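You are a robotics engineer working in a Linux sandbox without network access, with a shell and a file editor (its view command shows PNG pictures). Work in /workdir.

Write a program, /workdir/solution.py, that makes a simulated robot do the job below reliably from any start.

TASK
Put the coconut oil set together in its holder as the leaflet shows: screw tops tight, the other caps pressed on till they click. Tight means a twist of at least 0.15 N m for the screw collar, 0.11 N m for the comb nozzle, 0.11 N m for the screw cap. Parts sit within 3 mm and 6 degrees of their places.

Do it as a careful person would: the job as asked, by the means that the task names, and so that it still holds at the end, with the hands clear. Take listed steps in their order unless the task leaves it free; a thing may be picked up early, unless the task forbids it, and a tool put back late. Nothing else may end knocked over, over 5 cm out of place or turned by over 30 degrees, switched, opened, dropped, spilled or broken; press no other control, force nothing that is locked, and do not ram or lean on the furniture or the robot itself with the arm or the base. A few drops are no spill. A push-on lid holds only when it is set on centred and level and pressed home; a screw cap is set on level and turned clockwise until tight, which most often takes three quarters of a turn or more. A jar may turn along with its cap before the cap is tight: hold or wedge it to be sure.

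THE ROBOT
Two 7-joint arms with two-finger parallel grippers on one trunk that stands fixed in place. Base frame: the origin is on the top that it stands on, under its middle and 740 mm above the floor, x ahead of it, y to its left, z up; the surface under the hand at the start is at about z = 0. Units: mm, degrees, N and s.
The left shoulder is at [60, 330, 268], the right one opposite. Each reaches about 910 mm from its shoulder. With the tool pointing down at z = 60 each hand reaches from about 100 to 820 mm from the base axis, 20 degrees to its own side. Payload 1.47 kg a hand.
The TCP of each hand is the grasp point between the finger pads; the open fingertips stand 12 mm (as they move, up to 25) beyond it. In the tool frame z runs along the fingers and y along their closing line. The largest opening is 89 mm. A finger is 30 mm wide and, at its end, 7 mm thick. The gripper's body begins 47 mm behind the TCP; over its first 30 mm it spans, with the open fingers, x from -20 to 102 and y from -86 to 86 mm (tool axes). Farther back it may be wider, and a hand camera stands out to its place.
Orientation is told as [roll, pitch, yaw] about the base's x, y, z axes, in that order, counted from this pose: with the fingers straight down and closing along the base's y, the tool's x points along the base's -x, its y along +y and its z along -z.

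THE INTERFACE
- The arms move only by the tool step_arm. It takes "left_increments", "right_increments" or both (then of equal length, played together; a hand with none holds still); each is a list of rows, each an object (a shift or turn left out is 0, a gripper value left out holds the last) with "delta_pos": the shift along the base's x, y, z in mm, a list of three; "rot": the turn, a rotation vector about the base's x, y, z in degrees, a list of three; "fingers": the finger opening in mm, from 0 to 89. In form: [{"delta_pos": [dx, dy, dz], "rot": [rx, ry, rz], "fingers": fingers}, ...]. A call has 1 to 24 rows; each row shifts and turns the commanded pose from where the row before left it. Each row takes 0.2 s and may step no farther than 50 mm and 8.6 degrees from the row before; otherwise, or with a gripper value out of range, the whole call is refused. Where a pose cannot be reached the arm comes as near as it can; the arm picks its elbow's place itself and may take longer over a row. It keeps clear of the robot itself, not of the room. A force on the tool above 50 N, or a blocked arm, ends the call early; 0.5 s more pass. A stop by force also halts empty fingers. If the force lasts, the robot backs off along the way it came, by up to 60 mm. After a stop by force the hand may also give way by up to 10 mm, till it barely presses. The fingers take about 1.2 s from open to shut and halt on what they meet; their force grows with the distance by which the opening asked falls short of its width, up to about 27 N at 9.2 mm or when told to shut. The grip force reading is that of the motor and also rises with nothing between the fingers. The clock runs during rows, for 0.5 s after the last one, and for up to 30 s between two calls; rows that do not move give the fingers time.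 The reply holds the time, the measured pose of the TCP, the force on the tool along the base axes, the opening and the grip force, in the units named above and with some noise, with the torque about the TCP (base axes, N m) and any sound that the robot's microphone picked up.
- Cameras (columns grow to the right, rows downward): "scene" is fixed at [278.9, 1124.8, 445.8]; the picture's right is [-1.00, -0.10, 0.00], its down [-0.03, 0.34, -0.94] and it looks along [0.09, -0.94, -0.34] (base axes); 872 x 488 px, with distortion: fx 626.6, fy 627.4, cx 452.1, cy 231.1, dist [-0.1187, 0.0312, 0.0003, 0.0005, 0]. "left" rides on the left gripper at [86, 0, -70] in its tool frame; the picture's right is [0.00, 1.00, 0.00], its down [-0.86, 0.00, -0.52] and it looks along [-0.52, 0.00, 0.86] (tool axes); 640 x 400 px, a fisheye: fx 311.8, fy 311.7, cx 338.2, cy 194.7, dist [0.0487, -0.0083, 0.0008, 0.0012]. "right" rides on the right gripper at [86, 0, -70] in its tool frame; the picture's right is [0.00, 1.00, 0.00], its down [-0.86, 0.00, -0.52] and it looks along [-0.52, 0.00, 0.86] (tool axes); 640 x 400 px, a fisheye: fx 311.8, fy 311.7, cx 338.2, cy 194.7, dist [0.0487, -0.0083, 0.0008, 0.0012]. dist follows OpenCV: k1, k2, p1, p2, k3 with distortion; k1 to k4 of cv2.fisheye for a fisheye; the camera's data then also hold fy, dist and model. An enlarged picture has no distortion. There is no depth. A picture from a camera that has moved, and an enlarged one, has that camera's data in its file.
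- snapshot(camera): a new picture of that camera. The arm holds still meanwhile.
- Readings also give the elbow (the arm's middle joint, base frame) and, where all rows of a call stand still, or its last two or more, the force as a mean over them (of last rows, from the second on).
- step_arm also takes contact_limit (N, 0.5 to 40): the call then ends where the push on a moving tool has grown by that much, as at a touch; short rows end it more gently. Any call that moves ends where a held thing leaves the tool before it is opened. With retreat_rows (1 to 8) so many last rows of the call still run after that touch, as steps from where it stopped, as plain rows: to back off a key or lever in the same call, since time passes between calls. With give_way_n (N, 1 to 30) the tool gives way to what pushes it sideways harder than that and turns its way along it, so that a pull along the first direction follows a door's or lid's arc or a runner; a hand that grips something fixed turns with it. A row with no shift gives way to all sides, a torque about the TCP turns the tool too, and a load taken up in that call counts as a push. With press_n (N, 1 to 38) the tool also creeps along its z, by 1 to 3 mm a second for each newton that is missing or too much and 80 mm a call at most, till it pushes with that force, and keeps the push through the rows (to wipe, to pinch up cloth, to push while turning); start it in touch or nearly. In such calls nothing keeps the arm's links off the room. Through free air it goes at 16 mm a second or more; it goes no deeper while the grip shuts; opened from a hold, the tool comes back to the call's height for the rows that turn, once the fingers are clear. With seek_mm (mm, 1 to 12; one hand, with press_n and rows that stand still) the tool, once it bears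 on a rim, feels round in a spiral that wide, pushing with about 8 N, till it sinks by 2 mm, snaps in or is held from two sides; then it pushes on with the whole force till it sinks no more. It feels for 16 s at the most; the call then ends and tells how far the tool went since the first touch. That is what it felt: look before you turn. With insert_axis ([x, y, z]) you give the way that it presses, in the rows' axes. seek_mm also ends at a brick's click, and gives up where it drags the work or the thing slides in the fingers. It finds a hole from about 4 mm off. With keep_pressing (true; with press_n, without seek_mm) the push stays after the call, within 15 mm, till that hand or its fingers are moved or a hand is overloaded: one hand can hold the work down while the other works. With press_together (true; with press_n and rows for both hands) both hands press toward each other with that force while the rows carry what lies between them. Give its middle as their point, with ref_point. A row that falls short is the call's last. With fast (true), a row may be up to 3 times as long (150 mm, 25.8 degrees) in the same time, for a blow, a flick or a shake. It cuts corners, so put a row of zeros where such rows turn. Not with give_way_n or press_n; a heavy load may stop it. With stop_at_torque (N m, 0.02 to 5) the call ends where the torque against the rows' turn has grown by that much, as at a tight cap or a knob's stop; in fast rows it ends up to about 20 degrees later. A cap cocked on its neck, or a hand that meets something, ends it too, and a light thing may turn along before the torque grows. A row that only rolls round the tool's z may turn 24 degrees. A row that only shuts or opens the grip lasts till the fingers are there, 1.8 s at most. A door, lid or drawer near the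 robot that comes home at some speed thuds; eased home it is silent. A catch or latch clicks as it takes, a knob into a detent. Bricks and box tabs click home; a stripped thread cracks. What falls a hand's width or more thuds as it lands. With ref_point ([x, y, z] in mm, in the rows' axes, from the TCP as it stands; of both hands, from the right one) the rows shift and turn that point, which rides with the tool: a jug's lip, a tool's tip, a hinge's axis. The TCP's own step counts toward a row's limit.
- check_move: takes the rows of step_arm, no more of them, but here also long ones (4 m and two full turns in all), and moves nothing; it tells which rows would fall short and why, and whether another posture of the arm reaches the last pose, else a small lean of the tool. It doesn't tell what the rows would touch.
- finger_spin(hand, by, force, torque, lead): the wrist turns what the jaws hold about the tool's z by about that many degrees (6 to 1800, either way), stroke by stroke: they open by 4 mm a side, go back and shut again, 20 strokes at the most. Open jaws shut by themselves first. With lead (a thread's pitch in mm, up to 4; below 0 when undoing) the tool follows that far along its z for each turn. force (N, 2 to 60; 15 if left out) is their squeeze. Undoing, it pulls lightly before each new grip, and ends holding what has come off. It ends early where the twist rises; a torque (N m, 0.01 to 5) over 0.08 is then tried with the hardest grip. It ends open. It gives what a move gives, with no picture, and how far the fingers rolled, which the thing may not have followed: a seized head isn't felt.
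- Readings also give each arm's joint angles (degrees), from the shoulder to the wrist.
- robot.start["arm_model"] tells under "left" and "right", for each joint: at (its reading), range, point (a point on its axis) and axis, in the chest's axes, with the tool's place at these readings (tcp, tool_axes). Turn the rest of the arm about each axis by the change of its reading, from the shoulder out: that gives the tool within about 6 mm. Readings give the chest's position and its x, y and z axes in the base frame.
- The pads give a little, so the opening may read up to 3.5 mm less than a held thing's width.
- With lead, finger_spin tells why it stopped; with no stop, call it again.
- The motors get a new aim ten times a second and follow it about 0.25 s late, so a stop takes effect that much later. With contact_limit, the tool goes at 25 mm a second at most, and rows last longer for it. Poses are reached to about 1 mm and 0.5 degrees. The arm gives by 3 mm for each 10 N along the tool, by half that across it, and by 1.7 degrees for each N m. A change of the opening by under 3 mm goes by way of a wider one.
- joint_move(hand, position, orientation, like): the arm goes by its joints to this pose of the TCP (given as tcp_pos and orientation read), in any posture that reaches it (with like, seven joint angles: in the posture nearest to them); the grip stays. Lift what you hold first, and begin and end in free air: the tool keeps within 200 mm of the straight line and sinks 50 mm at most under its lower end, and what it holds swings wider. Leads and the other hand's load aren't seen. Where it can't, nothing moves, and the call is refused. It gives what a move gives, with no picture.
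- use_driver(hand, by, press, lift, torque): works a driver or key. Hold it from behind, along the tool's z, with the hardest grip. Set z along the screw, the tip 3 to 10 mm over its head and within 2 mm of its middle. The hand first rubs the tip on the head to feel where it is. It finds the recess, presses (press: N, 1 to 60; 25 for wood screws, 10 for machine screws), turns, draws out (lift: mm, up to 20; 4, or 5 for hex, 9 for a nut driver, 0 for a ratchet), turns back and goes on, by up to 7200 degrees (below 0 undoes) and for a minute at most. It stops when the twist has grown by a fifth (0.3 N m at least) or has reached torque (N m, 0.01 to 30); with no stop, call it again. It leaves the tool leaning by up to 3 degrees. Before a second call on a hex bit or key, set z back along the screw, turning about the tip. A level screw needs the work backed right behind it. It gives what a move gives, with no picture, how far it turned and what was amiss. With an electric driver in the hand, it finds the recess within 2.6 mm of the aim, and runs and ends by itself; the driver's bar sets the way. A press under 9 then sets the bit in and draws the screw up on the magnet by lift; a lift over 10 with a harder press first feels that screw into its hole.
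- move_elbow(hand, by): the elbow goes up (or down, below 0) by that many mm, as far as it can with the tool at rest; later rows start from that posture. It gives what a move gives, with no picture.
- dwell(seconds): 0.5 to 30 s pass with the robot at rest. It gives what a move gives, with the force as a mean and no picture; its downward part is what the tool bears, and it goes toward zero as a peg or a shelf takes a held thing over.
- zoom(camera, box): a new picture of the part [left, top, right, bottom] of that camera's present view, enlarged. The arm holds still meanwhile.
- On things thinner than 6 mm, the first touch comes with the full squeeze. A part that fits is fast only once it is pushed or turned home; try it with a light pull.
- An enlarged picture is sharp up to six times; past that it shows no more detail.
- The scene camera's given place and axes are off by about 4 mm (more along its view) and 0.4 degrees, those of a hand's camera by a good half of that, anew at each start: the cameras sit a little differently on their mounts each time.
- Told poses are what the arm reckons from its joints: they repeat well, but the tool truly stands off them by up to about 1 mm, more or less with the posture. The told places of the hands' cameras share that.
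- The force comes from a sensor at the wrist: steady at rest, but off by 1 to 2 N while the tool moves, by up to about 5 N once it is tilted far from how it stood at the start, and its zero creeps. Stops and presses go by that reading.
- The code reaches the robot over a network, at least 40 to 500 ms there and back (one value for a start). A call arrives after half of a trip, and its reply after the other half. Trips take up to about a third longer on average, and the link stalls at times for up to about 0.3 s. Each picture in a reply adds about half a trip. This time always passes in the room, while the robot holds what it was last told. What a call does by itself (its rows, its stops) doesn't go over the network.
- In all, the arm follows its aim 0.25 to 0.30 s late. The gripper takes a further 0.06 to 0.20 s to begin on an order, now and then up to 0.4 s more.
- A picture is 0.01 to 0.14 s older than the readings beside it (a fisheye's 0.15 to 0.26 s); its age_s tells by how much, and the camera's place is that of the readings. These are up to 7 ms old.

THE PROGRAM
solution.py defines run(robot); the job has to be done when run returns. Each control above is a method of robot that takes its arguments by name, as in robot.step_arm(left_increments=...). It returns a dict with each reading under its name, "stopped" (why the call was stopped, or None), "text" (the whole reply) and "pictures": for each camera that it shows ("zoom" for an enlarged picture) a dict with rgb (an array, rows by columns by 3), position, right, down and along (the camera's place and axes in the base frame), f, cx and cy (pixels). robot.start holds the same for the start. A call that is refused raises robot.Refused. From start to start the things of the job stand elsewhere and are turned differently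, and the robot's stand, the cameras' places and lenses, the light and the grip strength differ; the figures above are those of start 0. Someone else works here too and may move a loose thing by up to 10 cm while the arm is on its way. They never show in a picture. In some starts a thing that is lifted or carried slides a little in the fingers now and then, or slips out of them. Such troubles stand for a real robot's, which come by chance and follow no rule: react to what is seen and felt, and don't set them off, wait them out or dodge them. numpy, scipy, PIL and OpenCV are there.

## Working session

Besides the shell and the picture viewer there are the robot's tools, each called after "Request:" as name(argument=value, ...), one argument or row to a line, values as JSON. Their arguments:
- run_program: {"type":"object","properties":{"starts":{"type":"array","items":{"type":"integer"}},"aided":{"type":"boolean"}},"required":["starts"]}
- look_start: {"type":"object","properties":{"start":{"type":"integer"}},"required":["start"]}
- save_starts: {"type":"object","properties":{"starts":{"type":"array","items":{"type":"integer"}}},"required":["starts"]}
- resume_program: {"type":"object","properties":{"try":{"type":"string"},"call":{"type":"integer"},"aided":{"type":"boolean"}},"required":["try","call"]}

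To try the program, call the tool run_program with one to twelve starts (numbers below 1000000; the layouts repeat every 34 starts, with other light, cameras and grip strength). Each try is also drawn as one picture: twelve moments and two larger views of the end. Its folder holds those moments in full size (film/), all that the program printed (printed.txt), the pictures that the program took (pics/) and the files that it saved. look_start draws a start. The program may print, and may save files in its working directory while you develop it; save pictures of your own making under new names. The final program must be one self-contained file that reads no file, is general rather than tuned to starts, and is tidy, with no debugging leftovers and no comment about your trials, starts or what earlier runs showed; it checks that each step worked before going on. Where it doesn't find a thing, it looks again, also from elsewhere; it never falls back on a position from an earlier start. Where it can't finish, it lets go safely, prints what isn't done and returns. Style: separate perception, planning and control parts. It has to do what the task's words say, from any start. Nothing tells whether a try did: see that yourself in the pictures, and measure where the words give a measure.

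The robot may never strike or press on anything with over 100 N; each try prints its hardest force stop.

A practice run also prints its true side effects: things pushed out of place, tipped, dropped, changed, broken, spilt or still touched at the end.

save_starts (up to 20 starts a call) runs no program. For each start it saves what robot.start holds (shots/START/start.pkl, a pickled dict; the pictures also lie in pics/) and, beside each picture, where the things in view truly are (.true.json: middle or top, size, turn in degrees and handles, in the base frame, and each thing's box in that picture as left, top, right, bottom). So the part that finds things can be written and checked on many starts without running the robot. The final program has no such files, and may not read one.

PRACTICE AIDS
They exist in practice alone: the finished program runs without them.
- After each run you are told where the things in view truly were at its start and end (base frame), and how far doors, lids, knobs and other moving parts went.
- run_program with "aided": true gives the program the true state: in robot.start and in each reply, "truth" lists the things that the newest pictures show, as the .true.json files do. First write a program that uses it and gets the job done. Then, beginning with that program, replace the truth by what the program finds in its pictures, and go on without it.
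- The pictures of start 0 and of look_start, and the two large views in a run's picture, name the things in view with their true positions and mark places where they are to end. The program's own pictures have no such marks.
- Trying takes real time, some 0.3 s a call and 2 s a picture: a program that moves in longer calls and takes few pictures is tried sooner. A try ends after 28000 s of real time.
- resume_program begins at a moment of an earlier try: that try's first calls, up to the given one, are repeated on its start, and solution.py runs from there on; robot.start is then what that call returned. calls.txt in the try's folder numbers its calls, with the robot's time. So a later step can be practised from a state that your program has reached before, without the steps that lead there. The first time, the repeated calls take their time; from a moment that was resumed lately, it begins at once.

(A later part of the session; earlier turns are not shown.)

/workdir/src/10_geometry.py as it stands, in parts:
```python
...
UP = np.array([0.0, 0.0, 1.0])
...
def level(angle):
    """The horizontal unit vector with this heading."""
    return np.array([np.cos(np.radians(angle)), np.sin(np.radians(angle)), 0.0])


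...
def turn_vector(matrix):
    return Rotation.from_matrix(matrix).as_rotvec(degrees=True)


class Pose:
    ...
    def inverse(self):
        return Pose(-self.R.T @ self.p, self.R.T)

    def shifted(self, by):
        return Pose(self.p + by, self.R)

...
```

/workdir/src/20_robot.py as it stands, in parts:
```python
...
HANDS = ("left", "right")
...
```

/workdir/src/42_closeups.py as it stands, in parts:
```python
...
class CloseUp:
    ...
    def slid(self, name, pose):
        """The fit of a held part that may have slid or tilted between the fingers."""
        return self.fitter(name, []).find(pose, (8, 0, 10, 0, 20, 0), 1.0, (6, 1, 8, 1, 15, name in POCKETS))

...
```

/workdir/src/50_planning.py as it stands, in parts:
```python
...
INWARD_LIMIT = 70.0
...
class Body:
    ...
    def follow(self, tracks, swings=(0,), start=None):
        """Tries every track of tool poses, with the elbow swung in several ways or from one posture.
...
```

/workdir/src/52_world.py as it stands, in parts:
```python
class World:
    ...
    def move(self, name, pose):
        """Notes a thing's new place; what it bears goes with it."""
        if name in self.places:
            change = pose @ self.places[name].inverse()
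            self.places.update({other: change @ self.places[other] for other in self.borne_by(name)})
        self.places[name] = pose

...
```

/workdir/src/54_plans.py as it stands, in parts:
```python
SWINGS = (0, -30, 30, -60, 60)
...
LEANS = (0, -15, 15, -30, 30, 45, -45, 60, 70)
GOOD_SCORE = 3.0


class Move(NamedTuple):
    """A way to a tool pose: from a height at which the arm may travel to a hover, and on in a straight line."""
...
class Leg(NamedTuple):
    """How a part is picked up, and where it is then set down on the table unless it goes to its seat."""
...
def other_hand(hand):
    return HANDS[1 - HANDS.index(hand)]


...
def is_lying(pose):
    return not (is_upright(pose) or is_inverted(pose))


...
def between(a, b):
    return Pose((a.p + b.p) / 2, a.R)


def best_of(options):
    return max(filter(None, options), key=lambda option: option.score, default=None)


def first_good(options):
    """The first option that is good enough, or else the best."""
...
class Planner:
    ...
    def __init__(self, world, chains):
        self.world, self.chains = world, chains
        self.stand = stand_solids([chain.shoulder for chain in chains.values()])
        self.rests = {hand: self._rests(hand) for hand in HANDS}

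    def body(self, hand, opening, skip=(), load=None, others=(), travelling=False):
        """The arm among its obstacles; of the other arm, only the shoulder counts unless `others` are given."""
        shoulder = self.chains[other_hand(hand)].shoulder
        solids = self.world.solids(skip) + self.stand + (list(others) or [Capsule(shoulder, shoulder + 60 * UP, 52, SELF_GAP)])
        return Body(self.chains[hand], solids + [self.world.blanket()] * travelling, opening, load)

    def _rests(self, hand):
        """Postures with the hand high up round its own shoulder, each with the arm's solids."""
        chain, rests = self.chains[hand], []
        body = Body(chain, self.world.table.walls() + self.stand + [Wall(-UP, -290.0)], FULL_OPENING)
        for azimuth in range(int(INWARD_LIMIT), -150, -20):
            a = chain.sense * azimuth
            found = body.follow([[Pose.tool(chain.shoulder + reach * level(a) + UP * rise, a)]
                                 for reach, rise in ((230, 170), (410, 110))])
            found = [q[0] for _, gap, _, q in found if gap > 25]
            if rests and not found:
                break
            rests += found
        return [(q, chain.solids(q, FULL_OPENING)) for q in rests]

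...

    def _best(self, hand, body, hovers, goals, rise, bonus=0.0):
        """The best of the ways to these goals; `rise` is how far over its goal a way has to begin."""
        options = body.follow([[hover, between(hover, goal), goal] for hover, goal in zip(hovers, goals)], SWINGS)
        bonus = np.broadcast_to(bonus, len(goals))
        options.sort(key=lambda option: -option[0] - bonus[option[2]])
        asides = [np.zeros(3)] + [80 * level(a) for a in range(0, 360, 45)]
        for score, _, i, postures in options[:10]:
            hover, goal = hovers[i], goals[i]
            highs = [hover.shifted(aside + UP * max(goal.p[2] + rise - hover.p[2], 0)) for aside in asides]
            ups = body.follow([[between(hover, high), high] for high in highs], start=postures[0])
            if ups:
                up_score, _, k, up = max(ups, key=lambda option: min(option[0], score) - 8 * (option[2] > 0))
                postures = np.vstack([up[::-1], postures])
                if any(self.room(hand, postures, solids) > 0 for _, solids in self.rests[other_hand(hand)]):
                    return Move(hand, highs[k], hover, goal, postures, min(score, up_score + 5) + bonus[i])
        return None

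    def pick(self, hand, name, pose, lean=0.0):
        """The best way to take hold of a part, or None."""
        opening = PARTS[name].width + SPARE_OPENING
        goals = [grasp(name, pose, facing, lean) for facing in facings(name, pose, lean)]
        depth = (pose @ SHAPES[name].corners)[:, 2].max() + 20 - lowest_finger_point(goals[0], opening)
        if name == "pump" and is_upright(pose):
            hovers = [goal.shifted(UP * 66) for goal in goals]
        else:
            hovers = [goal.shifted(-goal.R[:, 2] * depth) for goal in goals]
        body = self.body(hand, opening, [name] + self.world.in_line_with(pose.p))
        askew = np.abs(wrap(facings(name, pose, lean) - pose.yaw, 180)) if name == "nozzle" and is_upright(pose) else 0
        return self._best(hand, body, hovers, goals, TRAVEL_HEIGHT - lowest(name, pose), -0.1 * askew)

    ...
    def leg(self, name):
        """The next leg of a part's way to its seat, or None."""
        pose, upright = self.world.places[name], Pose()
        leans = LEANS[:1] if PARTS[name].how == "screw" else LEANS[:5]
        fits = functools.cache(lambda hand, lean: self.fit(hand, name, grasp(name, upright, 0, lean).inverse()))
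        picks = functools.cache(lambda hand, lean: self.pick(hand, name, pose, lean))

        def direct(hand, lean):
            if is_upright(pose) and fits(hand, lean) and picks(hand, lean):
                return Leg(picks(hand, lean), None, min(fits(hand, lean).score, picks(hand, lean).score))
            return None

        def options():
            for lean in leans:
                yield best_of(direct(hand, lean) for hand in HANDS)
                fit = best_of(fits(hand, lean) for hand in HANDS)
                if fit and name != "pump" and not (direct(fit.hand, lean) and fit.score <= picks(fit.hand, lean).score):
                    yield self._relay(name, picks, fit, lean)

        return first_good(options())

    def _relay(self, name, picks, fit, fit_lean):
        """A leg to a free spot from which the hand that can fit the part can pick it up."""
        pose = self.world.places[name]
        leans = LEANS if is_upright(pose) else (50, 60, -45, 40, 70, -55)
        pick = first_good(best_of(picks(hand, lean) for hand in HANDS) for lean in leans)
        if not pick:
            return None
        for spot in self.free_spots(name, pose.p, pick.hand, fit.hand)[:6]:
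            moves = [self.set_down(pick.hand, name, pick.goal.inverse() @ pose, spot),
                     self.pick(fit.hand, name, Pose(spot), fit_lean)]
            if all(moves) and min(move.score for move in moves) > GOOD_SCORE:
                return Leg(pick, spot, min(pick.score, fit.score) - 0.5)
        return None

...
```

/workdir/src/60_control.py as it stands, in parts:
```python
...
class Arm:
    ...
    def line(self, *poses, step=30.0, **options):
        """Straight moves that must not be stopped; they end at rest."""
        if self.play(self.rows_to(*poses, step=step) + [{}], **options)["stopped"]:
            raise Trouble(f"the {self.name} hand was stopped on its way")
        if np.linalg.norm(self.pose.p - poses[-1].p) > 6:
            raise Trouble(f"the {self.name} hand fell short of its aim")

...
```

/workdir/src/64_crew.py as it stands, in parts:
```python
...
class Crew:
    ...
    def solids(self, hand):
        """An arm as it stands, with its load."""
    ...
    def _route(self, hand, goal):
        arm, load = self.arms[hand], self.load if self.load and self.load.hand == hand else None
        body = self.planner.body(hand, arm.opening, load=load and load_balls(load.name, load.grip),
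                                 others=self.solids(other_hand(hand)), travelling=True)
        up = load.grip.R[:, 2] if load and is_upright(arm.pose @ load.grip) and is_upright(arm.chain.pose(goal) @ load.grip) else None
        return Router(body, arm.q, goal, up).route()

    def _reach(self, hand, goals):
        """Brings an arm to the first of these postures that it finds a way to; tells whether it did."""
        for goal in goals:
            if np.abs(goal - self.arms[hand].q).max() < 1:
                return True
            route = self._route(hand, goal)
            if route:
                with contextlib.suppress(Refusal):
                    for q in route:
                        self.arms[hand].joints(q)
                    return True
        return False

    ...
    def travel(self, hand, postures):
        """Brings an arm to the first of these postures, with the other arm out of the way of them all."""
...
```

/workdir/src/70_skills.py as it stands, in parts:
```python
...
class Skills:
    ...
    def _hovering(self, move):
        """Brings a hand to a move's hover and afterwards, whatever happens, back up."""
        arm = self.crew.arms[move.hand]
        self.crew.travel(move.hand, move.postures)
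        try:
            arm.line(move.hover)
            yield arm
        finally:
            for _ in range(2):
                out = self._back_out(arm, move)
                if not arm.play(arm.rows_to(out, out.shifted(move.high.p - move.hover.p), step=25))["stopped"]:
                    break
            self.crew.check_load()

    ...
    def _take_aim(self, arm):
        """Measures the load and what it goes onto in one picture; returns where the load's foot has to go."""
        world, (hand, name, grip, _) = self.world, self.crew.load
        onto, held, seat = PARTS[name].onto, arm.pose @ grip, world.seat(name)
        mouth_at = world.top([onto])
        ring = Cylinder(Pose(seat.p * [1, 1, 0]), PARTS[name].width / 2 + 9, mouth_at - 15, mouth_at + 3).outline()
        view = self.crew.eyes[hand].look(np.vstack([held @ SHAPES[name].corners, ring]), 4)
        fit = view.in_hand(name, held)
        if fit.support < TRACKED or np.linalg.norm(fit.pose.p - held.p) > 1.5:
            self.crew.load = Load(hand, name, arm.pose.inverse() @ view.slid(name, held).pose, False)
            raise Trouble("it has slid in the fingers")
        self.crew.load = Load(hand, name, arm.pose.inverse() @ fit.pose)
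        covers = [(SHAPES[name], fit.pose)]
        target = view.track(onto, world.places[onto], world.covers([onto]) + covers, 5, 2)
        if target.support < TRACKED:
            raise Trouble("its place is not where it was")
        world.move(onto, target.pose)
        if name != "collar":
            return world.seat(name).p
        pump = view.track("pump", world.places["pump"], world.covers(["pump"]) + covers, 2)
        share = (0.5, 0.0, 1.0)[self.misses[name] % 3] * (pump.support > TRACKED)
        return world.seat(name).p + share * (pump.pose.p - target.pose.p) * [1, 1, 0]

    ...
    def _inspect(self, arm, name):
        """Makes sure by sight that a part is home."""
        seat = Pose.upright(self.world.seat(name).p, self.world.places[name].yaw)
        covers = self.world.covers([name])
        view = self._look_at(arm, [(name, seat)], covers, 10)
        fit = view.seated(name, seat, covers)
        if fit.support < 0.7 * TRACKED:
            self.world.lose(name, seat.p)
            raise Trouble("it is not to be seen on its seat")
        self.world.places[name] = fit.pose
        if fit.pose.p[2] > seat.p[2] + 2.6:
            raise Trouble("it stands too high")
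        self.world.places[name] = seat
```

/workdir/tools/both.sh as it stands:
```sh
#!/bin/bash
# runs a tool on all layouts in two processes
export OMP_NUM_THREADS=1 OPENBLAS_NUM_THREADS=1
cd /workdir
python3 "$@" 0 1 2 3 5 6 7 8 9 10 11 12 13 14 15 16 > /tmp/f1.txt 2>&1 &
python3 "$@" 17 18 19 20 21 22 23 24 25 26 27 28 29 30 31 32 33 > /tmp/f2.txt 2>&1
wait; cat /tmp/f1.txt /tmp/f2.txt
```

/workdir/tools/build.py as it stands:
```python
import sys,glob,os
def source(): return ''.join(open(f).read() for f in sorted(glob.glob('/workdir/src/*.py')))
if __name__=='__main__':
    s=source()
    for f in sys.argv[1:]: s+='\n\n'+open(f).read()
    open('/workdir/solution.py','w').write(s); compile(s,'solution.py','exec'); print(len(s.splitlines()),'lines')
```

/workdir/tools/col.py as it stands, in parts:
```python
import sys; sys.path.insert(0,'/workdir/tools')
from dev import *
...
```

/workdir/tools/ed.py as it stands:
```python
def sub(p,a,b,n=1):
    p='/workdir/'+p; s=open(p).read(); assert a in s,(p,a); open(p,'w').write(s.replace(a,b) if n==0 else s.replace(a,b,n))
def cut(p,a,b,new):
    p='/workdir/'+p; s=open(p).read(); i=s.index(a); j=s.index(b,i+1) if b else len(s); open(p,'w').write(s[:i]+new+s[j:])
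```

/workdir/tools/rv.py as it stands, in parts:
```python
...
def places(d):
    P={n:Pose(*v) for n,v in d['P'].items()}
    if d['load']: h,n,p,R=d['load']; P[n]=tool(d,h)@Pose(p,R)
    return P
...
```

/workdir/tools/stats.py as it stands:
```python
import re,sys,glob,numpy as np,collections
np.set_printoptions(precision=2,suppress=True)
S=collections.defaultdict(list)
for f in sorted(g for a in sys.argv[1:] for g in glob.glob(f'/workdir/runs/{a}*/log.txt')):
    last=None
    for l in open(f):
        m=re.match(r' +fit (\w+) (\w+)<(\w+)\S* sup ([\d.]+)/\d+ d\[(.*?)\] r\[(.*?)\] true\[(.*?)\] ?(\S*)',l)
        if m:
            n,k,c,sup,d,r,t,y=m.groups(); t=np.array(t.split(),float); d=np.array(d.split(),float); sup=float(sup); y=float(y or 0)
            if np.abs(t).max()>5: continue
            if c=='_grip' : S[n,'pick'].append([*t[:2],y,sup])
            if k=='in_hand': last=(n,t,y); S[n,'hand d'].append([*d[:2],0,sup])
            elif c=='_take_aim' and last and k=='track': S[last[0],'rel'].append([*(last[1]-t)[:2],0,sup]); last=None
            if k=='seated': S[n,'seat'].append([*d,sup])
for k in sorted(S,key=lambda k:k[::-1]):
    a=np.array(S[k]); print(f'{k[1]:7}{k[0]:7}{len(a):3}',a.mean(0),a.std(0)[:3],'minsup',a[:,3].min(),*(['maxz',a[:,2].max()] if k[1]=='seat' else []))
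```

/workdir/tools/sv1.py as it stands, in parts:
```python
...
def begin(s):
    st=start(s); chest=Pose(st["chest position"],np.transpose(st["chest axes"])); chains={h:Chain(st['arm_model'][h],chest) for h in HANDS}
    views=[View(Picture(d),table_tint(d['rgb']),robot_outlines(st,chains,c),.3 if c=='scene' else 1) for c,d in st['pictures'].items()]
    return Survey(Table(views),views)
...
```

```bash
cd /workdir && cat src/30_camera* src/32_colours* src/34_shapes* src/35_things* src/36_fitting*
```

```text
# ======================================================================================
# Perception: pictures
# ======================================================================================

class Picture:
    """An image with its camera's pose and lens."""

    def __init__(self, data, pose=None):
        self.rgb = np.ascontiguousarray(data["rgb"][..., :3])
        self.height, self.width = self.rgb.shape[:2]
        told = Rotation.from_matrix(np.transpose([data["right"], data["down"], data["along"]])).as_matrix()
        self.pose = pose or Pose(data["position"], told)
        self.focus = np.array([data["f"], data.get("fy", data["f"])])
        self.dist = np.array(data["dist"], float) if data.get("dist") is not None else None
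        self.centre = np.array([data["cx"], data["cy"]]) - (0.0 if self.dist is None else 0.5)
        self.fisheye = data.get("model") == "fisheye"
        self.spread_edges = {}

    def moved(self, pose):
        """The same camera somewhere else."""
        other = copy.copy(self)
        other.pose = pose
        return other

    def forget_edges(self):
        self.spread_edges = {}
        for name in ("slopes", "directed_edges"):
            self.__dict__.pop(name, None)

    def project(self, points):
        """Pixels of points; points far outside the lens's field land far outside the image."""
        x, y, z = np.moveaxis((np.asarray(points, float) - self.pose.p) @ self.pose.R, -1, 0)
        off = np.hypot(x, y) + 1e-9
        angle = np.arctan2(off, z)
        if self.fisheye:
            near = np.minimum(angle, 1.4)
            radius = angle * (1 + np.polyval(np.r_[self.dist[3::-1], 0], near ** 2))
        else:
            radius = np.tan(np.minimum(angle, 1.5))
            if self.dist is not None:
                radius = radius * (1 + np.polyval([self.dist[4], self.dist[1], self.dist[0], 0], np.minimum(radius, 1) ** 2))
        return np.stack([x, y], -1) * (radius / off)[..., None] * self.focus + self.centre

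    def rays(self, pixels):
        """Unit directions of pixels."""
        flat = (np.asarray(pixels, float) - self.centre) / self.focus
        radius = np.linalg.norm(flat, axis=-1, keepdims=True) + 1e-9
        angles = np.linspace(0, 1.4 if self.fisheye else 1.3, 1500)
        table = (self.project(self.pose @ np.c_[np.sin(angles), 0 * angles, np.cos(angles)])[:, 0]
                 - self.centre[0]) / self.focus[0]
        angle = np.interp(radius, table, angles)
        return np.concatenate([flat / radius * np.sin(angle), np.cos(angle)], -1) @ self.pose.R.T

    def inside(self, pixels, border=0):
        return ((pixels >= border) & (pixels <= [self.width - 1 - border, self.height - 1 - border])).all(-1)

    def box_round(self, points, most=6.0):
        """The part of the view to enlarge so as to see these points."""
        pixels = self.project(points)
        size = np.array([self.width, self.height], float)
        half = np.maximum((pixels.max(0) - pixels.min(0)) / 2, size / most / 2)
        middle = (pixels.max(0) + pixels.min(0)) / 2
        low, high = np.clip(middle - half, 0, size - 8), np.clip(middle + half, 8, size)
        return [int(round(v)) for v in (*low, *high)]

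    def slopes(self):
        """Colour gradients along the columns and rows, in units of what makes a clear edge."""
        smooth = cv2.GaussianBlur(np.sqrt(self.rgb.astype(np.float32) + 12), (0, 0), 1.0)
        slopes = [cv2.Sobel(smooth, cv2.CV_32F, *order, ksize=1) for order in ((1, 0), (0, 1))]
        grain = np.median(np.linalg.norm(np.dstack(slopes), axis=2))
        return [slope / (0.1 + 2 * grain) for slope in slopes]

    def edges_near(self, pixels, normals, width):
        """How far along its normal each pixel's likeliest edge lies, and how clear that is (0 to 1)."""
        steps = np.arange(-np.ceil(2.5 * width), np.ceil(2.5 * width) + 1)
        tangents = normals[:, ::-1] * [1, -1]
        spots = (pixels[:, None, None] + steps[:, None, None] * normals[:, None, None]
                 + np.array([-2, 0, 2])[:, None] * tangents[:, None, None]).astype(np.float32).reshape(len(pixels), -1, 2)
        dx, dy = (cv2.remap(slope, spots, None, cv2.INTER_LINEAR).reshape(len(pixels), -1, 3, 3).mean(2) for slope in self.slopes)
        across, along = (np.linalg.norm(dx * v[:, :1, None] + dy * v[:, 1:, None], axis=2) for v in (normals, tangents))
        before, here, after = across[:, :-2], across[:, 1:-1], across[:, 2:]
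        clear = np.maximum(here - 2 * along[:, 1:-1], 0) * ((here >= before) & (here > after))
        offsets = steps[1:-1] + 0.5 * (after - before) / np.maximum(2 * here - before - after, 1e-6)
        best = np.argmax(np.sqrt(clear) * np.exp(-(steps[1:-1] / width) ** 2 / 2), 1)[:, None]
        clear, offsets = (np.take_along_axis(v, best, 1)[:, 0] for v in (clear, offsets))
        return np.where(clear > 0, offsets, 0), clear ** 2 / (clear ** 2 + 1)

    def directed_edges(self):
        """The clearness of edges, sorted into eight directions."""
        dx, dy = self.slopes
        xx, yy, xy = (cv2.blur((a * b).sum(2), (3, 3)) for a, b in ((dx, dx), (dy, dy), (dx, dy)))
        power, angle = np.hypot(xx - yy, 2 * xy), np.arctan2(2 * xy, xx - yy)
        clear = power / (power + 4)
        return [clear * np.exp(4 * (np.cos(angle - k * np.pi / 4) - 1)).astype(np.float32) for k in range(8)]

    def edginess(self, pixels, normals, blur):
        """How clear an edge with these normals runs within `blur` pixels of each pixel."""
        shrink = max(1, int(blur / 2))
        if (shrink, round(blur / shrink)) not in self.spread_edges:
            size = shrink * round(blur / shrink) | 1
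            maps = [cv2.dilate(edges, np.ones((size, size)))[::shrink, ::shrink] for edges in self.directed_edges]
            maps = [cv2.GaussianBlur(m, (0, 0), 0.8) - 0.6 * cv2.GaussianBlur(m, (0, 0), 6) for m in maps]
            self.spread_edges[shrink, round(blur / shrink)] = np.pad(maps, ((0, 0), (1, 1), (1, 1)))
        maps = self.spread_edges[shrink, round(blur / shrink)]
        spots = np.clip(pixels / shrink + 1.5, 0, np.array(maps.shape[:0:-1]) - 1).astype(int)
        return maps[np.round(heading(normals) / 22.5).astype(int) % 8, spots[..., 1], spots[..., 0]]


def log_tints(rgb):
    """Blueness, greenness and lightness, on a logarithmic scale."""
    red, green, blue = np.moveaxis(np.log(rgb.astype(np.float32) + 6), -1, 0)
    return np.stack([blue - red, green - (red + blue) / 2, (red + green + blue) / 3], -1)


def tints(rgb):
    return log_tints(cv2.GaussianBlur(rgb.astype(np.float32), (0, 0), 0.8))


def table_tint(rgb):
    """The tint of the table, which is the bluest large area in a wide view."""
    pixels = tints(rgb)[::4, ::4].reshape(-1, 3)
    pixels = pixels[pixels[:, 2] > np.percentile(pixels[:, 2], 80) - 0.9]
    tint = np.median(pixels[pixels[:, 0] > np.percentile(pixels[:, 0], 92) - 0.1], 0)
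    for _ in range(3):
        tint = np.median(pixels[np.abs(pixels[:, 0] - tint[0]) < 0.09], 0)
    return tint


COLOURS = {
    "table": ((-0.13, 0.18), (-0.07, 0.07), (-0.75, 1.0)),
    "pale": ((-0.56, -0.19), (-0.11, 0.08), (-0.45, 1.2)),
    "dark": ((-0.5, -0.05), (-0.1, 0.1), (-3.0, -0.6)),
    "brown": ((-1.2, -0.45), (-0.15, 0.06), (-1.4, -0.3)),
    "blue": ((0.15, 1.2), (-0.15, 0.07), (-1.4, -0.25)),
    "green": ((-0.8, -0.15), (0.22, 0.9), (-1.6, 0.0)),
    "red": ((-2.0, -0.7), (-0.9, -0.2), (-1.5, 0.2)),
    "gold": ((-2.2, -0.6), (0.14, 0.5), (-1.6, 0.4)),
    "orange": ((-1.6, -0.9), (-0.04, 0.15), (-1.0, 0.3)),
    "wood": ((-1.3, -0.65), (0.02, 0.22), (-0.8, 0.6)),
}
COLOUR_EDGES = np.array([0.08, 0.05, 0.2], np.float32)


def likeness(relative_tints, colour):
    """How well tints, less the table's, match a colour: 1 within its ranges, fading to 0 beyond them."""
    low, high = np.array(COLOURS[colour], np.float32).T
    return np.clip(np.minimum(relative_tints - low, high - relative_tints) / COLOUR_EDGES + 0.5, 0, 1).prod(-1)


# ======================================================================================
# Perception: shapes and their edges
# ======================================================================================

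ROUND = 48


def circle(radius, z):
    angles = np.linspace(0, 2 * np.pi, ROUND, endpoint=False)
    return np.c_[radius * np.cos(angles), radius * np.sin(angles), np.full(ROUND, z)]


def rectangle(x, y, z, rounding=0.0):
    """A ring of corners; x and y are (from, to)."""
    corners = []
    for k, (cx, cy) in enumerate(((x[1], y[1]), (x[0], y[1]), (x[0], y[0]), (x[1], y[0]))):
        middle = np.array([cx, cy, z]) - rounding * np.sqrt(2) * level(90 * k + 45)
        corners += [middle + rounding * level(90 * k + a) for a in (np.linspace(0, 90, 5) if rounding else (0,))]
    return np.array(corners)


def lathe(*profile):
    """A convex solid of revolution from (radius, height) pairs, bottom first."""
    return Piece([circle(r, z) for r, z in profile])


def cuboid(x, y, z, creases=True):
    return Piece([rectangle(x, y, height) for height in z], creases)


class Piece:
    """A convex solid spanned by rings of corners, with its edges and the faces beside them."""

    def __init__(self, rings, creases=True):
        self.rings = rings = np.array(rings, float)
        after = np.roll(rings, -1, 1)
        sides = unit(np.cross(after[1:] - rings[:-1], rings[1:] - after[:-1]))
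        ends = [unit(np.cross(rings[k], after[k]).sum(0)) * sign for k, sign in ((0, -1), (-1, 1))]
        faces = np.concatenate([np.broadcast_to(ends[0], rings[:1].shape), sides, np.broadcast_to(ends[1], rings[:1].shape)])
        self.edges = np.concatenate([np.stack([rings, after, faces[:-1], faces[1:]], 2),
                                     np.stack([rings[:-1], rings[1:], np.roll(sides, 1, 1), sides], 2)]).reshape(-1, 4, 3)
        self.sharp = creases & ((self.edges[:, 2] * self.edges[:, 3]).sum(1) < 0.8)
        self.normals = np.vstack([sides.reshape(-1, 3), ends])
        self.offsets = (self.normals * np.vstack([rings[:-1].reshape(-1, 3), rings[0, 0], rings[-1, 0]])).sum(1)
        self.middle = (rings.max((0, 1)) + rings.min((0, 1))) / 2
        self.reach = np.linalg.norm(rings - self.middle, axis=2).max()

    def solid(self, pose, pad):
        """The cylinder or the hull that stands for the piece as an obstacle."""
        corners = self.rings.reshape(-1, 3)
        low, high = corners.min(0), corners.max(0)
        if self.rings.shape[1] == ROUND:
            return Cylinder(pose, high[0], low[2], high[2], pad)
        if self.rings.shape[1] == 4 and np.ptp(self.rings[..., :2], axis=0).any():
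            return Hull(pose @ corners, pad)
        return Box(pose @ Pose([*self.middle[:2], low[2]]), high - low, pad)

    def hides(self, points, eye, grown):
        hidden = segment_distance(self.middle, points, eye) < self.reach + 2 * max(grown, 0)
        outside = points[hidden] @ self.normals.T - self.offsets - grown
        change = (eye - points[hidden]) @ self.normals.T
        crossing = -outside / np.where(np.abs(change) < 1e-9, 1e-9, change)
        enters = np.where(change < 0, crossing, 0).max(1, initial=0)
        hidden[hidden] = enters < np.where(change >= 0, crossing, 1).min(1, initial=1)
        return hidden


class Shape:
    """Convex pieces, and lines that lie on their faces: (corners, the face's normal) each."""

    def __init__(self, pieces, lines=()):
        self.pieces = pieces
        marks = [np.stack(np.broadcast_arrays(corners[:-1], corners[1:], normal, normal), 1) for corners, normal in lines]
        self.edges = np.concatenate([piece.edges for piece in pieces] + marks)
        self.sharp = np.concatenate([piece.sharp for piece in pieces] + [np.ones(len(m), bool) for m in marks])
        self.corners = np.vstack([piece.rings.reshape(-1, 3) for piece in pieces])
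        self.middle = (self.corners.max(0) + self.corners.min(0)) / 2
        self.height = self.corners[:, 2].max()

    def hides(self, pose, points, eye, grown):
        """Which points the shape, at this pose and grown by so much, hides from the eye."""
        back = pose.inverse()
        points, eye = back @ points, back @ eye
        return np.any([piece.hides(points, eye, grown) for piece in self.pieces], 0)

    def outline(self, pose, picture, covers=(), count=300):
        """Points on the edges that the picture should show, and the edges' directions, in the shape's frame."""
        eye = pose.inverse() @ picture.pose.p
        a, b, one, other = np.moveaxis(self.edges, 1, 0)
        sight = unit(eye - a)
        facing = np.stack([(one * sight).sum(1), (other * sight).sum(1)])
        shown = (facing.prod(0) < 0) | (self.sharp & (facing.min(0) > 0.08))
        a, b = a[shown], b[shown]
        lengths = np.r_[0, np.cumsum(np.linalg.norm(np.cross(b - a, sight[shown]), axis=1) / np.linalg.norm(eye - a, axis=1))]
        at = np.interp((np.arange(8 * count) + 0.5) / (8 * count) * lengths[-1], lengths, np.arange(len(lengths)))
        index = np.minimum(at.astype(int), len(a) - 1)
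        points = a[index] + (at - index)[:, None] * (b - a)[index]
        seen = np.flatnonzero(picture.inside(picture.project(pose @ points), 3))
        seen = seen[::max(1, len(seen) // count)]
        seen = seen[~self.hides(Pose(), points[seen], eye, -0.1)]
        for shape, place in covers:
            seen = seen[~shape.hides(place, pose @ points[seen], picture.pose.p, 0.3)]
        return points[seen], unit(b - a)[index[seen]]


def loop(corners, normal=UP):
    return np.vstack([corners, corners[:1]]), np.array(normal, float)


@functools.lru_cache(maxsize=64)
def finger_shape(opening):
    """The fingers' ends as the hand camera sees them, in the tool frame."""
    tip, half, pieces = np.sqrt(55.9 ** 2 - (opening / 2 - 8.5) ** 2) - 30.9, opening / 2, []
    for side in (-1, 1):
        for width, end, layer, chamfer in ((15.7, -2.0, (0.13, 2.2), 2.75), (16.4, -0.73, (2.1, 6.9), 2.75),
                                           (8.3, -12.44, (6.0, 13.87), 0.01)):
            y = sorted(side * (half + v) for v in layer)
            pieces.append(Piece([rectangle((-x, x), y, tip + z) for x, z in
                                 ((width, -38), (width, end - chamfer), (width - chamfer, end))], creases=False))
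    return Shape(pieces)


@functools.lru_cache(maxsize=64)
def knuckle_shape(opening):
    """What else of the gripper hides things from the hand camera, in the tool frame."""
    tip, half = fingertip(opening), opening / 2
    pieces = [cuboid((-21, 21), (-52, 52), (-130, PALM + 1))]
    for side in (-1, 1):
        spans = ((-75, (8, 90)), (tip - 58, (max(half - 16, 4), half + 36)), (tip - 37, (half, half + 20)))
        pieces.append(Piece([rectangle((-17, 18), sorted(side * v for v in y), z) for z, y in spans[::2]]))
    return Shape(pieces)


def hand_covers(tool, opening):
    """The parts of a hand that hide things from its own camera, each with its pose."""
    return [(finger_shape(round(opening, 1)), tool), (knuckle_shape(round(opening, 1)), tool)]


def outlines_of(covers):
    return [pose @ piece.rings.reshape(-1, 3) for shape, pose in covers for piece in shape.pieces]


def bottle_shape(width, shoulder, neck, bore, label):
    half, top, bend = width / 2, shoulder + 14, 3.9
    rings = [(bend * np.sin(a), bend - bend * np.cos(a)) for a in np.linspace(0.2, np.pi / 2, 4)]
    rings += [(r, shoulder - z) for r, z in rings[::-1]]
    body = Piece([rectangle(*[(bend - r - half, half + r - bend)] * 2, z, r) for r, z in rings])
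    reach, low = label
    stripes = [(turn(UP * a) @ [[half + 0.3] * 2, [-reach, reach], [low + z] * 2]).T for a in range(0, 360, 90)
               for z in (0, 2.4, 27.6, 30)]
    return Shape([body, lathe((neck, shoulder - 1), (neck, top))],
                 [loop(circle(bore, top))] + [(ends, unit(ends.sum(0) * [1, 1, 0])) for ends in stripes])


def rounded(radius, height, rounding):
    """The profile of a cylinder whose top edge is rounded."""
    return [(radius, 0)] + [(radius - rounding * (1 - np.cos(a)), height - rounding * (1 - np.sin(a)))
                            for a in np.linspace(0, np.pi / 2, 5)]


def mouth(radius):
    """The rim of the opening in a part's underside."""
    return loop(circle(radius, 0), -UP)


POCKETS = {"brown": (-82.25, 43.55), "white": (0.0, 37.55), "blue": (78.2, 29.55)}
BLOCK_HOLES = (Pose((-26, 0, 8)), Pose((26, 0, 8)))
SHAPES = {
    "leaflet": Shape([Piece([rectangle((-210, 210), (-97, -94), 2), rectangle((-210, 210), (52, 55), 264)], creases=False),
                      Piece([rectangle((-205, 205), (-80, 97), 0), rectangle((-150, 150), (45, 55), 230)], creases=False)]),
    "block": Shape([cuboid((-50.1, 50.1), (-20, 20), (4, 66)), cuboid((-55.2, 55.2), (-28, 28), (0, 4.5))],
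                   [loop(circle(5.7, 66) + hole.p * [1, 0, 0]) for hole in BLOCK_HOLES]),
    "holder": Shape([cuboid((-125, 125), (-40, 40), (0, 32))],
                    [loop(rectangle((x - w / 2, x + w / 2), (-w / 2, w / 2), 32)) for x, w in POCKETS.values()]),
    "brown": bottle_shape(42, 74, 9.35, 7.15, (17, 36.8)),
    "white": bottle_shape(36, 84, 9.35, 7.15, (14.5, 46.8)),
    "blue": bottle_shape(28, 58, 7.35, 5.15, (11.4, 23.8)),
    "pump": Shape([lathe((1.55, 0), (1.55, 33)), lathe((1.55, 32), (4.45, 38), (4.45, 58)), lathe((9.55, 58), (9.55, 59.5)),
                   lathe((6.2, 59), (5.3, 71.5)), lathe((2, 71), (2, 82.4), (1.4, 83))]),
    "roller": Shape([lathe((3.9, 0), (4.75, 0.85), (4.75, 6.5)), lathe((7.42, 6), (7.42, 14.1), (5.0, 16.6)),
                     lathe((5, 15), (4.3, 16.6), (2.5, 18.3), (0.5, 19))]),
    "collar": Shape([lathe((13.1, 0), (13.1, 14.9)), lathe((10.55, 14), (10.55, 19.9), (9.57, 21))],
                    [loop(circle(6.87, 21)), mouth(10.6)]),
    "nozzle": Shape([lathe((13.48, 0), (13.48, 13.9), (5.45, 19.85)), lathe((5.45, 19.8), (4.5, 62)),
                     lathe((2.8, 61), (2.8, 70.5), (1.85, 72)), cuboid((4, 20.5), (-0.7, 0.7), (24.5, 56), creases=False)],
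                    [mouth(10.6)]),
    "cap": Shape([lathe(*rounded(11.5, 29, 1.3))], [mouth(8.5)]),
    "tip": Shape([lathe(*rounded(6.35, 16, 1.4))], [mouth(3.2)]),
    "button": Shape([lathe(*rounded(7.9, 16, 0.95))], [mouth(2.3)]),
    "hood": Shape([lathe(*rounded(13.15, 34, 1.05))], [mouth(10.7)]),
}


# ======================================================================================
# Perception: fitting a shape to the edges in pictures
# ======================================================================================

class Fit:
    """A pose found in pictures, and the share of the shape's edges that they bear out."""

    def __init__(self, pose, support=0.0, count=0):
        self.pose, self.support, self.count = pose, support, count


class Fitter:
    """Fits one shape; `views` pairs each picture with the (shape, pose) of what may cover it.

    A change of pose has six numbers: a shift in mm and a turn in degrees about the shape's middle,
    both in `axes`. `slack` tells how large each of them may be; 0 fixes it.
    """

    def __init__(self, shape, views, axes=np.eye(3)):
        self.shape, self.views, self.axes = shape, views, axes

    def changed(self, pose, change):
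        return pose.turned(self.axes @ change[3:], pose @ self.shape.middle).shifted(self.axes @ change[:3])

    def edges(self, pose, count):
        """For each view: the picture, the points on the edges, their pixels and the normals there."""
        for picture, covers in self.views:
            points, along = self.shape.outline(pose, picture, covers, count)
            if len(points):
                pixels = picture.project(pose @ points)
                tangent = unit(picture.project(pose @ (points + 0.1 * along)) - pixels)
                yield picture, pose @ points, pixels, tangent[:, ::-1] * [1, -1]

    def search(self, pose, slack, step, keep=3):
        """The best few poses on a grid whose steps move the shape by about `step` mm."""
        middle = pose @ self.shape.middle
        arm = np.linalg.norm(self.shape.corners - self.shape.middle, axis=1).mean()
        steps = np.r_[[step] * 3, [np.degrees(step / arm)] * 3]
        grid = np.stack(np.meshgrid(*[np.arange(-n, n + 1) * s for n, s in zip(np.round(slack / steps), steps)],
                                    indexing="ij"), -1)
        changes = grid.reshape(-1, 6)
        rotations = turn(changes[:, 3:] @ self.axes.T).astype(np.float32)
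        centres = (middle + changes[:, :3] @ self.axes.T).astype(np.float32)
        score = np.zeros(len(changes))
        for picture, points, _, normals in self.edges(pose, 130):
            blur = step * picture.focus[0] / np.linalg.norm(middle - picture.pose.p)
            moved = (points - middle).astype(np.float32) @ rotations.transpose(0, 2, 1) + centres[:, None]
            score += picture.edginess(picture.project(moved), normals, blur).sum(1)
        score = score.reshape(grid.shape[:-1])
        peaks = np.flatnonzero(score == ndimage.maximum_filter(score, 3))
        return [self.changed(pose, changes[i]) for i in peaks[np.argsort(-score.ravel()[peaks])][:keep]]

    def refine(self, pose, slack, reach, prior=None):
        """Draws the shape onto the edges that lie within about `reach` mm."""
        free, prior = np.asarray(slack) > 0, prior or pose
        weights = 1 / np.asarray(slack, float)[free]
        support = count = 0
        for share in (1, 1, 0.6, 0.4, 0.25, 0.15, 0.1):
            middle = pose @ self.shape.middle
            spent = np.r_[(middle - prior @ self.shape.middle) @ self.axes, turn_vector(pose.R @ prior.R.T) @ self.axes]
            rows, misses, support, count = [np.diag(weights)], [-spent[free] * weights], 0, 0
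            for picture, points, pixels, normals in self.edges(pose, 300):
                scale = picture.focus[0] / np.linalg.norm(middle - picture.pose.p)
                width = max(share * reach * scale, 1.2)
                offsets, strength = picture.edges_near(pixels, normals, width)
                pull = np.stack([((picture.project(points + 0.05 * axis) - pixels) * normals).sum(1) / 0.05
                                 for axis in self.axes.T], 1)
                J = np.c_[pull, np.radians(np.cross((points - middle) @ self.axes, pull))][:, free]
                trust = np.sqrt(strength) / (1 + (offsets / width) ** 2) / (2 * width)
                rows.append(J * trust[:, None])
                misses.append(offsets * trust)
                support += (strength * np.exp(-(offsets / max(0.2 * scale, 1.2)) ** 2 / 2)).sum()
                count += len(points)
            change = np.zeros(6)
            change[free] = np.linalg.lstsq(np.vstack(rows), np.concatenate(misses), rcond=None)[0]
            pose = self.changed(pose, change)
        return Fit(pose, support / max(count, 1), count)

    def find(self, pose, span, step, slack=None, keep=3):
        """Searches within `span` of the pose and refines what it finds."""
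        span = np.array(span, float)
        slack = span if slack is None else np.array(slack, float)
        fits = [self.refine(found, slack, 1.2 * step, pose) for found in self.search(pose, span, step, keep)]
        return max(fits, key=lambda fit: fit.support)
```

```bash
cd /workdir && cat > /tmp/e1.py <<'E'
import sys; sys.path.insert(0,'/workdir/tools')
from ed import *
sub('src/54_plans.py','for azimuth in range(int(INWARD_LIMIT), -150, -20):','for azimuth in range(30, -150, -20):')
sub('src/54_plans.py','''        self.rests = {hand: self._rests(hand) for hand in HANDS}
''','''        self.rests = {hand: self._rests(hand) for hand in HANDS}
        self.failures = []
''')
cut('src/54_plans.py','    def _best(self','    def pick(self','''    def _distrust(self, hand, goal):
        """How much it speaks against a move that one like it has failed before."""
        return sum(4.0 + 9.0 * (np.linalg.norm(turn_vector(goal.R @ failed.goal.R.T)) < 25) for failed in self.failures
                   if failed.hand == hand and np.linalg.norm((goal.p - failed.goal.p)[:2]) < 25)

    def _best(self, hand, body, hovers, goals, rise, bonus=0.0):
        """The best of the ways to these goals; `rise` is how far over its goal a way has to begin."""
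        options = body.follow([[hover, between(hover, goal), goal] for hover, goal in zip(hovers, goals)], SWINGS)
        bonus = bonus - np.array([self._distrust(hand, goal) for goal in goals])
        options.sort(key=lambda option: -option[0] - bonus[option[2]])
        asides = [np.zeros(3)] + [80 * level(a) for a in range(0, 360, 45)]
        moves = []
        for score, _, i, postures in options[:10]:
            if moves and best_of(moves).score > score + bonus[i] - 3:
                break
            hover, goal = hovers[i], goals[i]
            highs = [hover.shifted(aside + UP * max(goal.p[2] + rise - hover.p[2], 0)) for aside in asides]
            ups = body.follow([[between(hover, high), high] for high in highs], start=postures[0])
            if ups:
                up_score, _, k, up = max(ups, key=lambda option: min(option[0], score) - 8 * (option[2] > 0))
                postures = np.vstack([up[::-1], postures])
                room = max(self.room(hand, postures, solids) for _, solids in self.rests[other_hand(hand)])
                if room > 4:
                    moves.append(Move(hand, highs[k], hover, goal, postures, min(score, up_score + 5, room - 15) + bonus[i]))
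        return best_of(moves)

''')
sub('src/64_crew.py','''            route = self._route(hand, goal)
''','''            route = self.planner.room(hand, goal, self.solids(other_hand(hand))) > 0 and self._route(hand, goal)
''')
sub('src/70_skills.py','''        self.crew.travel(move.hand, move.postures)
        try:
            arm.line(move.hover)
            yield arm
''','''        try:
            self.crew.travel(move.hand, move.postures)
        except Trouble:
            self.planner.failures.append(move)
            raise
        try:
            arm.line(move.hover)
            yield arm
''')
E
python3 /tmp/e1.py && python3 tools/build.py && time tools/both.sh tools/fake.py
```

```text
2367 lines
0 moves 33 10s
1 moves 50 11s
2 moves 35 12s
3 moves 37 19s
5 moves 42 22s
6 moves 46 17s
7 collar-pick-r:6/6s moves 52 23s
8 moves 31 11s
9 moves 34 10s
10 roller-pick-l:7/1s moves 45 11s
11 moves 47 10s
12 moves 35 10s
13 moves 46 10s
14 moves 26 6s
15 cap-put-l:9/5s moves 84 40s
16 moves 50 19s
17 moves 50 14s
18 moves 37 11s
19 moves 38 19s
20 moves 32 13s
21 collar-put-l:3/3s moves 45 20s
22 moves 69 29s
23 moves 44 14s
24 moves 32 10s
25 cap NOLEG button-put-l:5/4s moves 53 18s
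26 moves 43 9s
27 button-pick-l:7/2s hood-pick-l:7/2s moves 79 24s
28 blue-put-l:3/8s moves 37 18s
29 moves 45 11s
30 moves 53 17s
31 moves 28 12s
32 moves 43 16s
33 moves 53 18s
real	4m32.100s
user	8m10.493s
sys	0m1.168s
```

```bash
cd /workdir && python3 tools/stats.py 024 023_start14; cat tools/lg.sh; cat tools/rv.py
```

```text
hand d blue     7 [-0.51  0.04  0.    0.58] [0.42 0.09 0.  ] minsup 0.49
hand d brown    8 [-0.05  0.15  0.    0.47] [0.77 0.11 0.  ] minsup 0.3
hand d button   6 [-0.48 -0.05  0.    0.81] [0.2  0.05 0.  ] minsup 0.62
hand d cap      8 [-0.41 -0.01  0.    0.41] [0.42 0.06 0.  ] minsup 0.34
hand d collar   7 [-0.16 -0.01  0.    0.76] [0.22 0.03 0.  ] minsup 0.73
hand d hood     7 [-0.21  0.01  0.    0.58] [0.19 0.03 0.  ] minsup 0.48
hand d nozzle   6 [-0.63  0.02  0.    0.55] [0.39 0.07 0.  ] minsup 0.49
hand d pump     7 [-0.2   0.01  0.    0.65] [0.29 0.03 0.  ] minsup 0.61
hand d roller   6 [-0.48 -0.02  0.    0.64] [0.2  0.04 0.  ] minsup 0.6
hand d tip      6 [-0.57  0.    0.    0.86] [0.19 0.   0.  ] minsup 0.8
hand d white    7 [-0.44  0.21  0.    0.47] [0.24 0.1  0.  ] minsup 0.41
pick   blue     7 [-0.37 -0.29 -0.33  0.75] [0.22 0.34 0.34] minsup 0.57
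pick   brown   16 [-0.13 -0.16  0.06  0.74] [0.32 0.29 0.18] minsup 0.67
pick   button   7 [-0.5  -0.11  0.    0.88] [0.31 0.37 0.  ] minsup 0.8
pick   cap      9 [-0.51  0.1   0.    0.6 ] [0.44 0.19 0.  ] minsup 0.54
pick   collar   8 [-0.06 -0.18  0.    0.76] [0.96 0.42 0.  ] minsup 0.49
pick   hood     7 [-0.39 -0.1   0.    0.58] [0.41 0.37 0.  ] minsup 0.42
pick   nozzle   8 [-0.44 -0.09  0.55  0.69] [0.41 0.58 8.13] minsup 0.56
pick   pump     7 [-0.17 -0.5   0.    0.66] [0.15 0.21 0.  ] minsup 0.58
pick   roller   7 [-0.37  0.13  0.    0.77] [0.25 0.34 0.  ] minsup 0.68
pick   tip      6 [-0.05 -0.12  0.    0.84] [0.26 0.48 0.  ] minsup 0.79
pick   white    9 [-0.26 -0.29  0.17  0.69] [0.35 0.23 0.29] minsup 0.51
rel    blue     7 [-0.77 -0.17  0.    0.86] [0.55 0.47 0.  ] minsup 0.77
rel    brown    7 [-0.7   0.16  0.    0.83] [0.38 0.55 0.  ] minsup 0.73
rel    button   6 [-0.1  -0.17  0.    0.49] [0.37 0.36 0.  ] minsup 0.41
rel    cap      8 [-1.02  0.16  0.    0.66] [1.17 0.47 0.  ] minsup 0.47
rel    collar   7 [-0.57 -0.11  0.    0.82] [0.22 0.23 0.  ] minsup 0.67
rel    hood     7 [-0.27  0.19  0.    0.67] [0.41 0.39 0.  ] minsup 0.58
rel    nozzle   6 [-0.25 -0.2   0.    0.73] [0.56 0.42 0.  ] minsup 0.62
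rel    pump     7 [-0.43  0.17  0.    0.74] [0.31 0.41 0.  ] minsup 0.66
rel    roller   6 [-0.47  0.15  0.    0.73] [0.41 0.36 0.  ] minsup 0.62
rel    tip      6 [-0.42 -0.22  0.    0.65] [0.57 0.42 0.  ] minsup 0.6
rel    white    7 [-1.1  -0.03  0.    0.89] [0.74 0.44 0.  ] minsup 0.82
seat   blue     7 [0.39 0.11 0.69 0.78] [0.26 0.38 0.24] minsup 0.56 maxz 1.0
seat   brown    7 [0.17 0.04 0.54 0.82] [0.6  0.4  0.17] minsup 0.78 maxz 0.9
seat   button   6 [-0.15 -0.13  0.72  0.86] [0.32 0.12 0.15] minsup 0.81 maxz 0.9
seat   cap      6 [-0.6   0.07  0.53  0.69] [0.53 0.41 0.41] minsup 0.61 maxz 1.2
seat   collar   7 [-0.53 -0.1   1.23  0.64] [0.6  0.39 1.35] minsup 0.42 maxz 4.0
seat   hood     6 [ 0.87 -0.13  1.28  0.84] [0.49 0.14 0.66] minsup 0.72 maxz 2.3
seat   nozzle   6 [-0.52 -0.1   1.17  0.66] [0.23 0.31 0.34] minsup 0.58 maxz 1.8
seat   pump     7 [0.84 0.04 0.73 0.63] [0.5  0.26 0.82] minsup 0.37 maxz 1.6
seat   roller   6 [0.58 0.27 1.13 0.74] [0.34 0.29 0.46] minsup 0.63 maxz 1.7
seat   tip      6 [-0.13  0.02  0.12  0.79] [0.29 0.2  0.29] minsup 0.75 maxz 0.5
seat   white    7 [ 0.47 -0.23  0.77  0.83] [0.22 0.45 0.1 ] minsup 0.75 maxz 0.9
#!/bin/bash
# lg.sh RUN FROM TO : compact log between two call numbers
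awk -v a=$2 -v b=$3 '/^[0-9]+ /{n=$1} n>=a&&n<=b' /workdir/runs/$1/log.txt | grep -v "cand " | sed -E 's/ o\[[^]]*\]//; s/ +/ /g; s/\[ /[/g; s/ \]/]/g; s/step_ //; s/<(__enter__|__exit__|_advance|put_on)//g; s/STOP .*(force on the tool changed|torque grew|left the tool|blocked).*/STOP \1/' | cut -c1-${W:-150}
"""rv.py RUN pic[:name,name] ... -> view/a.png ; names are drawn at the believed place, NAME! at the true one"""
from side import *
import os
def pics(run):
    f=open(glob.glob(f'/workdir/runs/{run}*/data.pkl')[0] if '_' not in run else f'/workdir/runs/{run}/data.pkl','rb'); out=[None]
    while True:
        try: out.append(pickle.load(f))
        except Exception: return out
def tp(d,n):
    t=d['T'][n]; P=Pose.upright([*t['centre'][:2],t['foot_top_z'][0]],t['yaw']); return P@Pose([-3.5,0,0]) if n=='nozzle' else P
def closeup(d):
    d['rgb']=cv2.imdecode(d['png'],1); h=d['cam']
    if h=='scene': return CloseUp(Picture(d),None,Pose(),50)
    if h+'_opening' not in d['state']: return CloseUp(Picture(d),d['tints'][h],Picture(d).pose@Pose(*d['mounts'][h]).inverse(),50)
    T=tool(d,h); return CloseUp(Picture(d,T@Pose(*d['mounts'][h])),d['tints'][h],T,d['state'][h+'_opening'])
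def places(d):
    P={n:Pose(*v) for n,v in d['P'].items()}
    if d['load']: h,n,p,R=d['load']; P[n]=tool(d,h)@Pose(p,R)
    return P
if __name__=='__main__':
    ims=[];labs=[]; scale=float(os.environ.get('S',.6))
    for a in sys.argv[1:]:
        if '_' in a: D=pics(a); continue
        k,names=(a.split(':')+[''])[:2]; d=D[int(k)]; v=closeup(d); P=places(d)
        ims.append(draw(v.picture,[(SHAPES[n.strip('!')],tp(d,n[:-1]) if n[-1]=='!' else P[n]) for n in names.split(',') if n],v.hand,count=150)); labs.append(a)
    cv2.imwrite('/workdir/view/a.png',montage(ims,min(len(ims),int(os.environ.get('C',3))),scale,labs))
```

```bash
cd /workdir && cat > /tmp/e2.py <<'E'
import sys; sys.path.insert(0,'/workdir/tools')
from ed import *
sub('src/34_shapes.py','** 2) - 30.9, opening / 2, []','** 2) - 30.2, opening / 2, []')
sub('src/70_skills.py','view.slid(name, held).pose, False)','view.slid(name, held).pose, name == "pump")')
sub('src/70_skills.py','seat.p[2] + 2.6','seat.p[2] + 3')
sub('src/54_plans.py','''GOOD_SCORE = 3.0
''','''RAISING_LEANS = (50, 60, -45, 40, 70, -55)
GOOD_SCORE = 3.0
''')
sub('src/54_plans.py','else (50, 60, -45, 40, 70, -55)','else RAISING_LEANS')
sub('src/54_plans.py','''        return first_good(options())

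''','''        if name == "pump" and is_lying(pose):
            return first_good(self._raised(name, picks(hand, lean)) for lean in RAISING_LEANS for hand in HANDS)
        return first_good(options())

    def _raised(self, name, pick):
        """A leg straight to the seat for a lying part that cannot stand on the table."""
        fit = pick and self.fit(pick.hand, name, pick.goal.inverse() @ self.world.places[name])
        return fit and Leg(pick, None, min(pick.score, fit.score))

''')
E
python3 /tmp/e2.py && python3 tools/build.py tools/dbg.py
```

```text
Traceback (most recent call last):
  File "/tmp/e2.py", line 3, in <module>
    sub('src/34_shapes.py','** 2) - 30.9, opening / 2, []','** 2) - 30.2, opening / 2, []')
    ~~~^^^^^^^^^^^^^^^^^^^^^^^^^^^^^^^^^^^^^^^^^^^^^^^^^^^^^^^^^^^^^^^^^^^^^^^^^^^^^^^^^^^^
  File "/workdir/tools/ed.py", line 2, in sub
    p='/workdir/'+p; s=open(p).read(); assert a in s,(p,a); open(p,'w').write(s.replace(a,b) if n==0 else s.replace(a,b,n))
                                              ^^^^^^
AssertionError: ('/workdir/src/34_shapes.py', '** 2) - 30.9, opening / 2, []')
```

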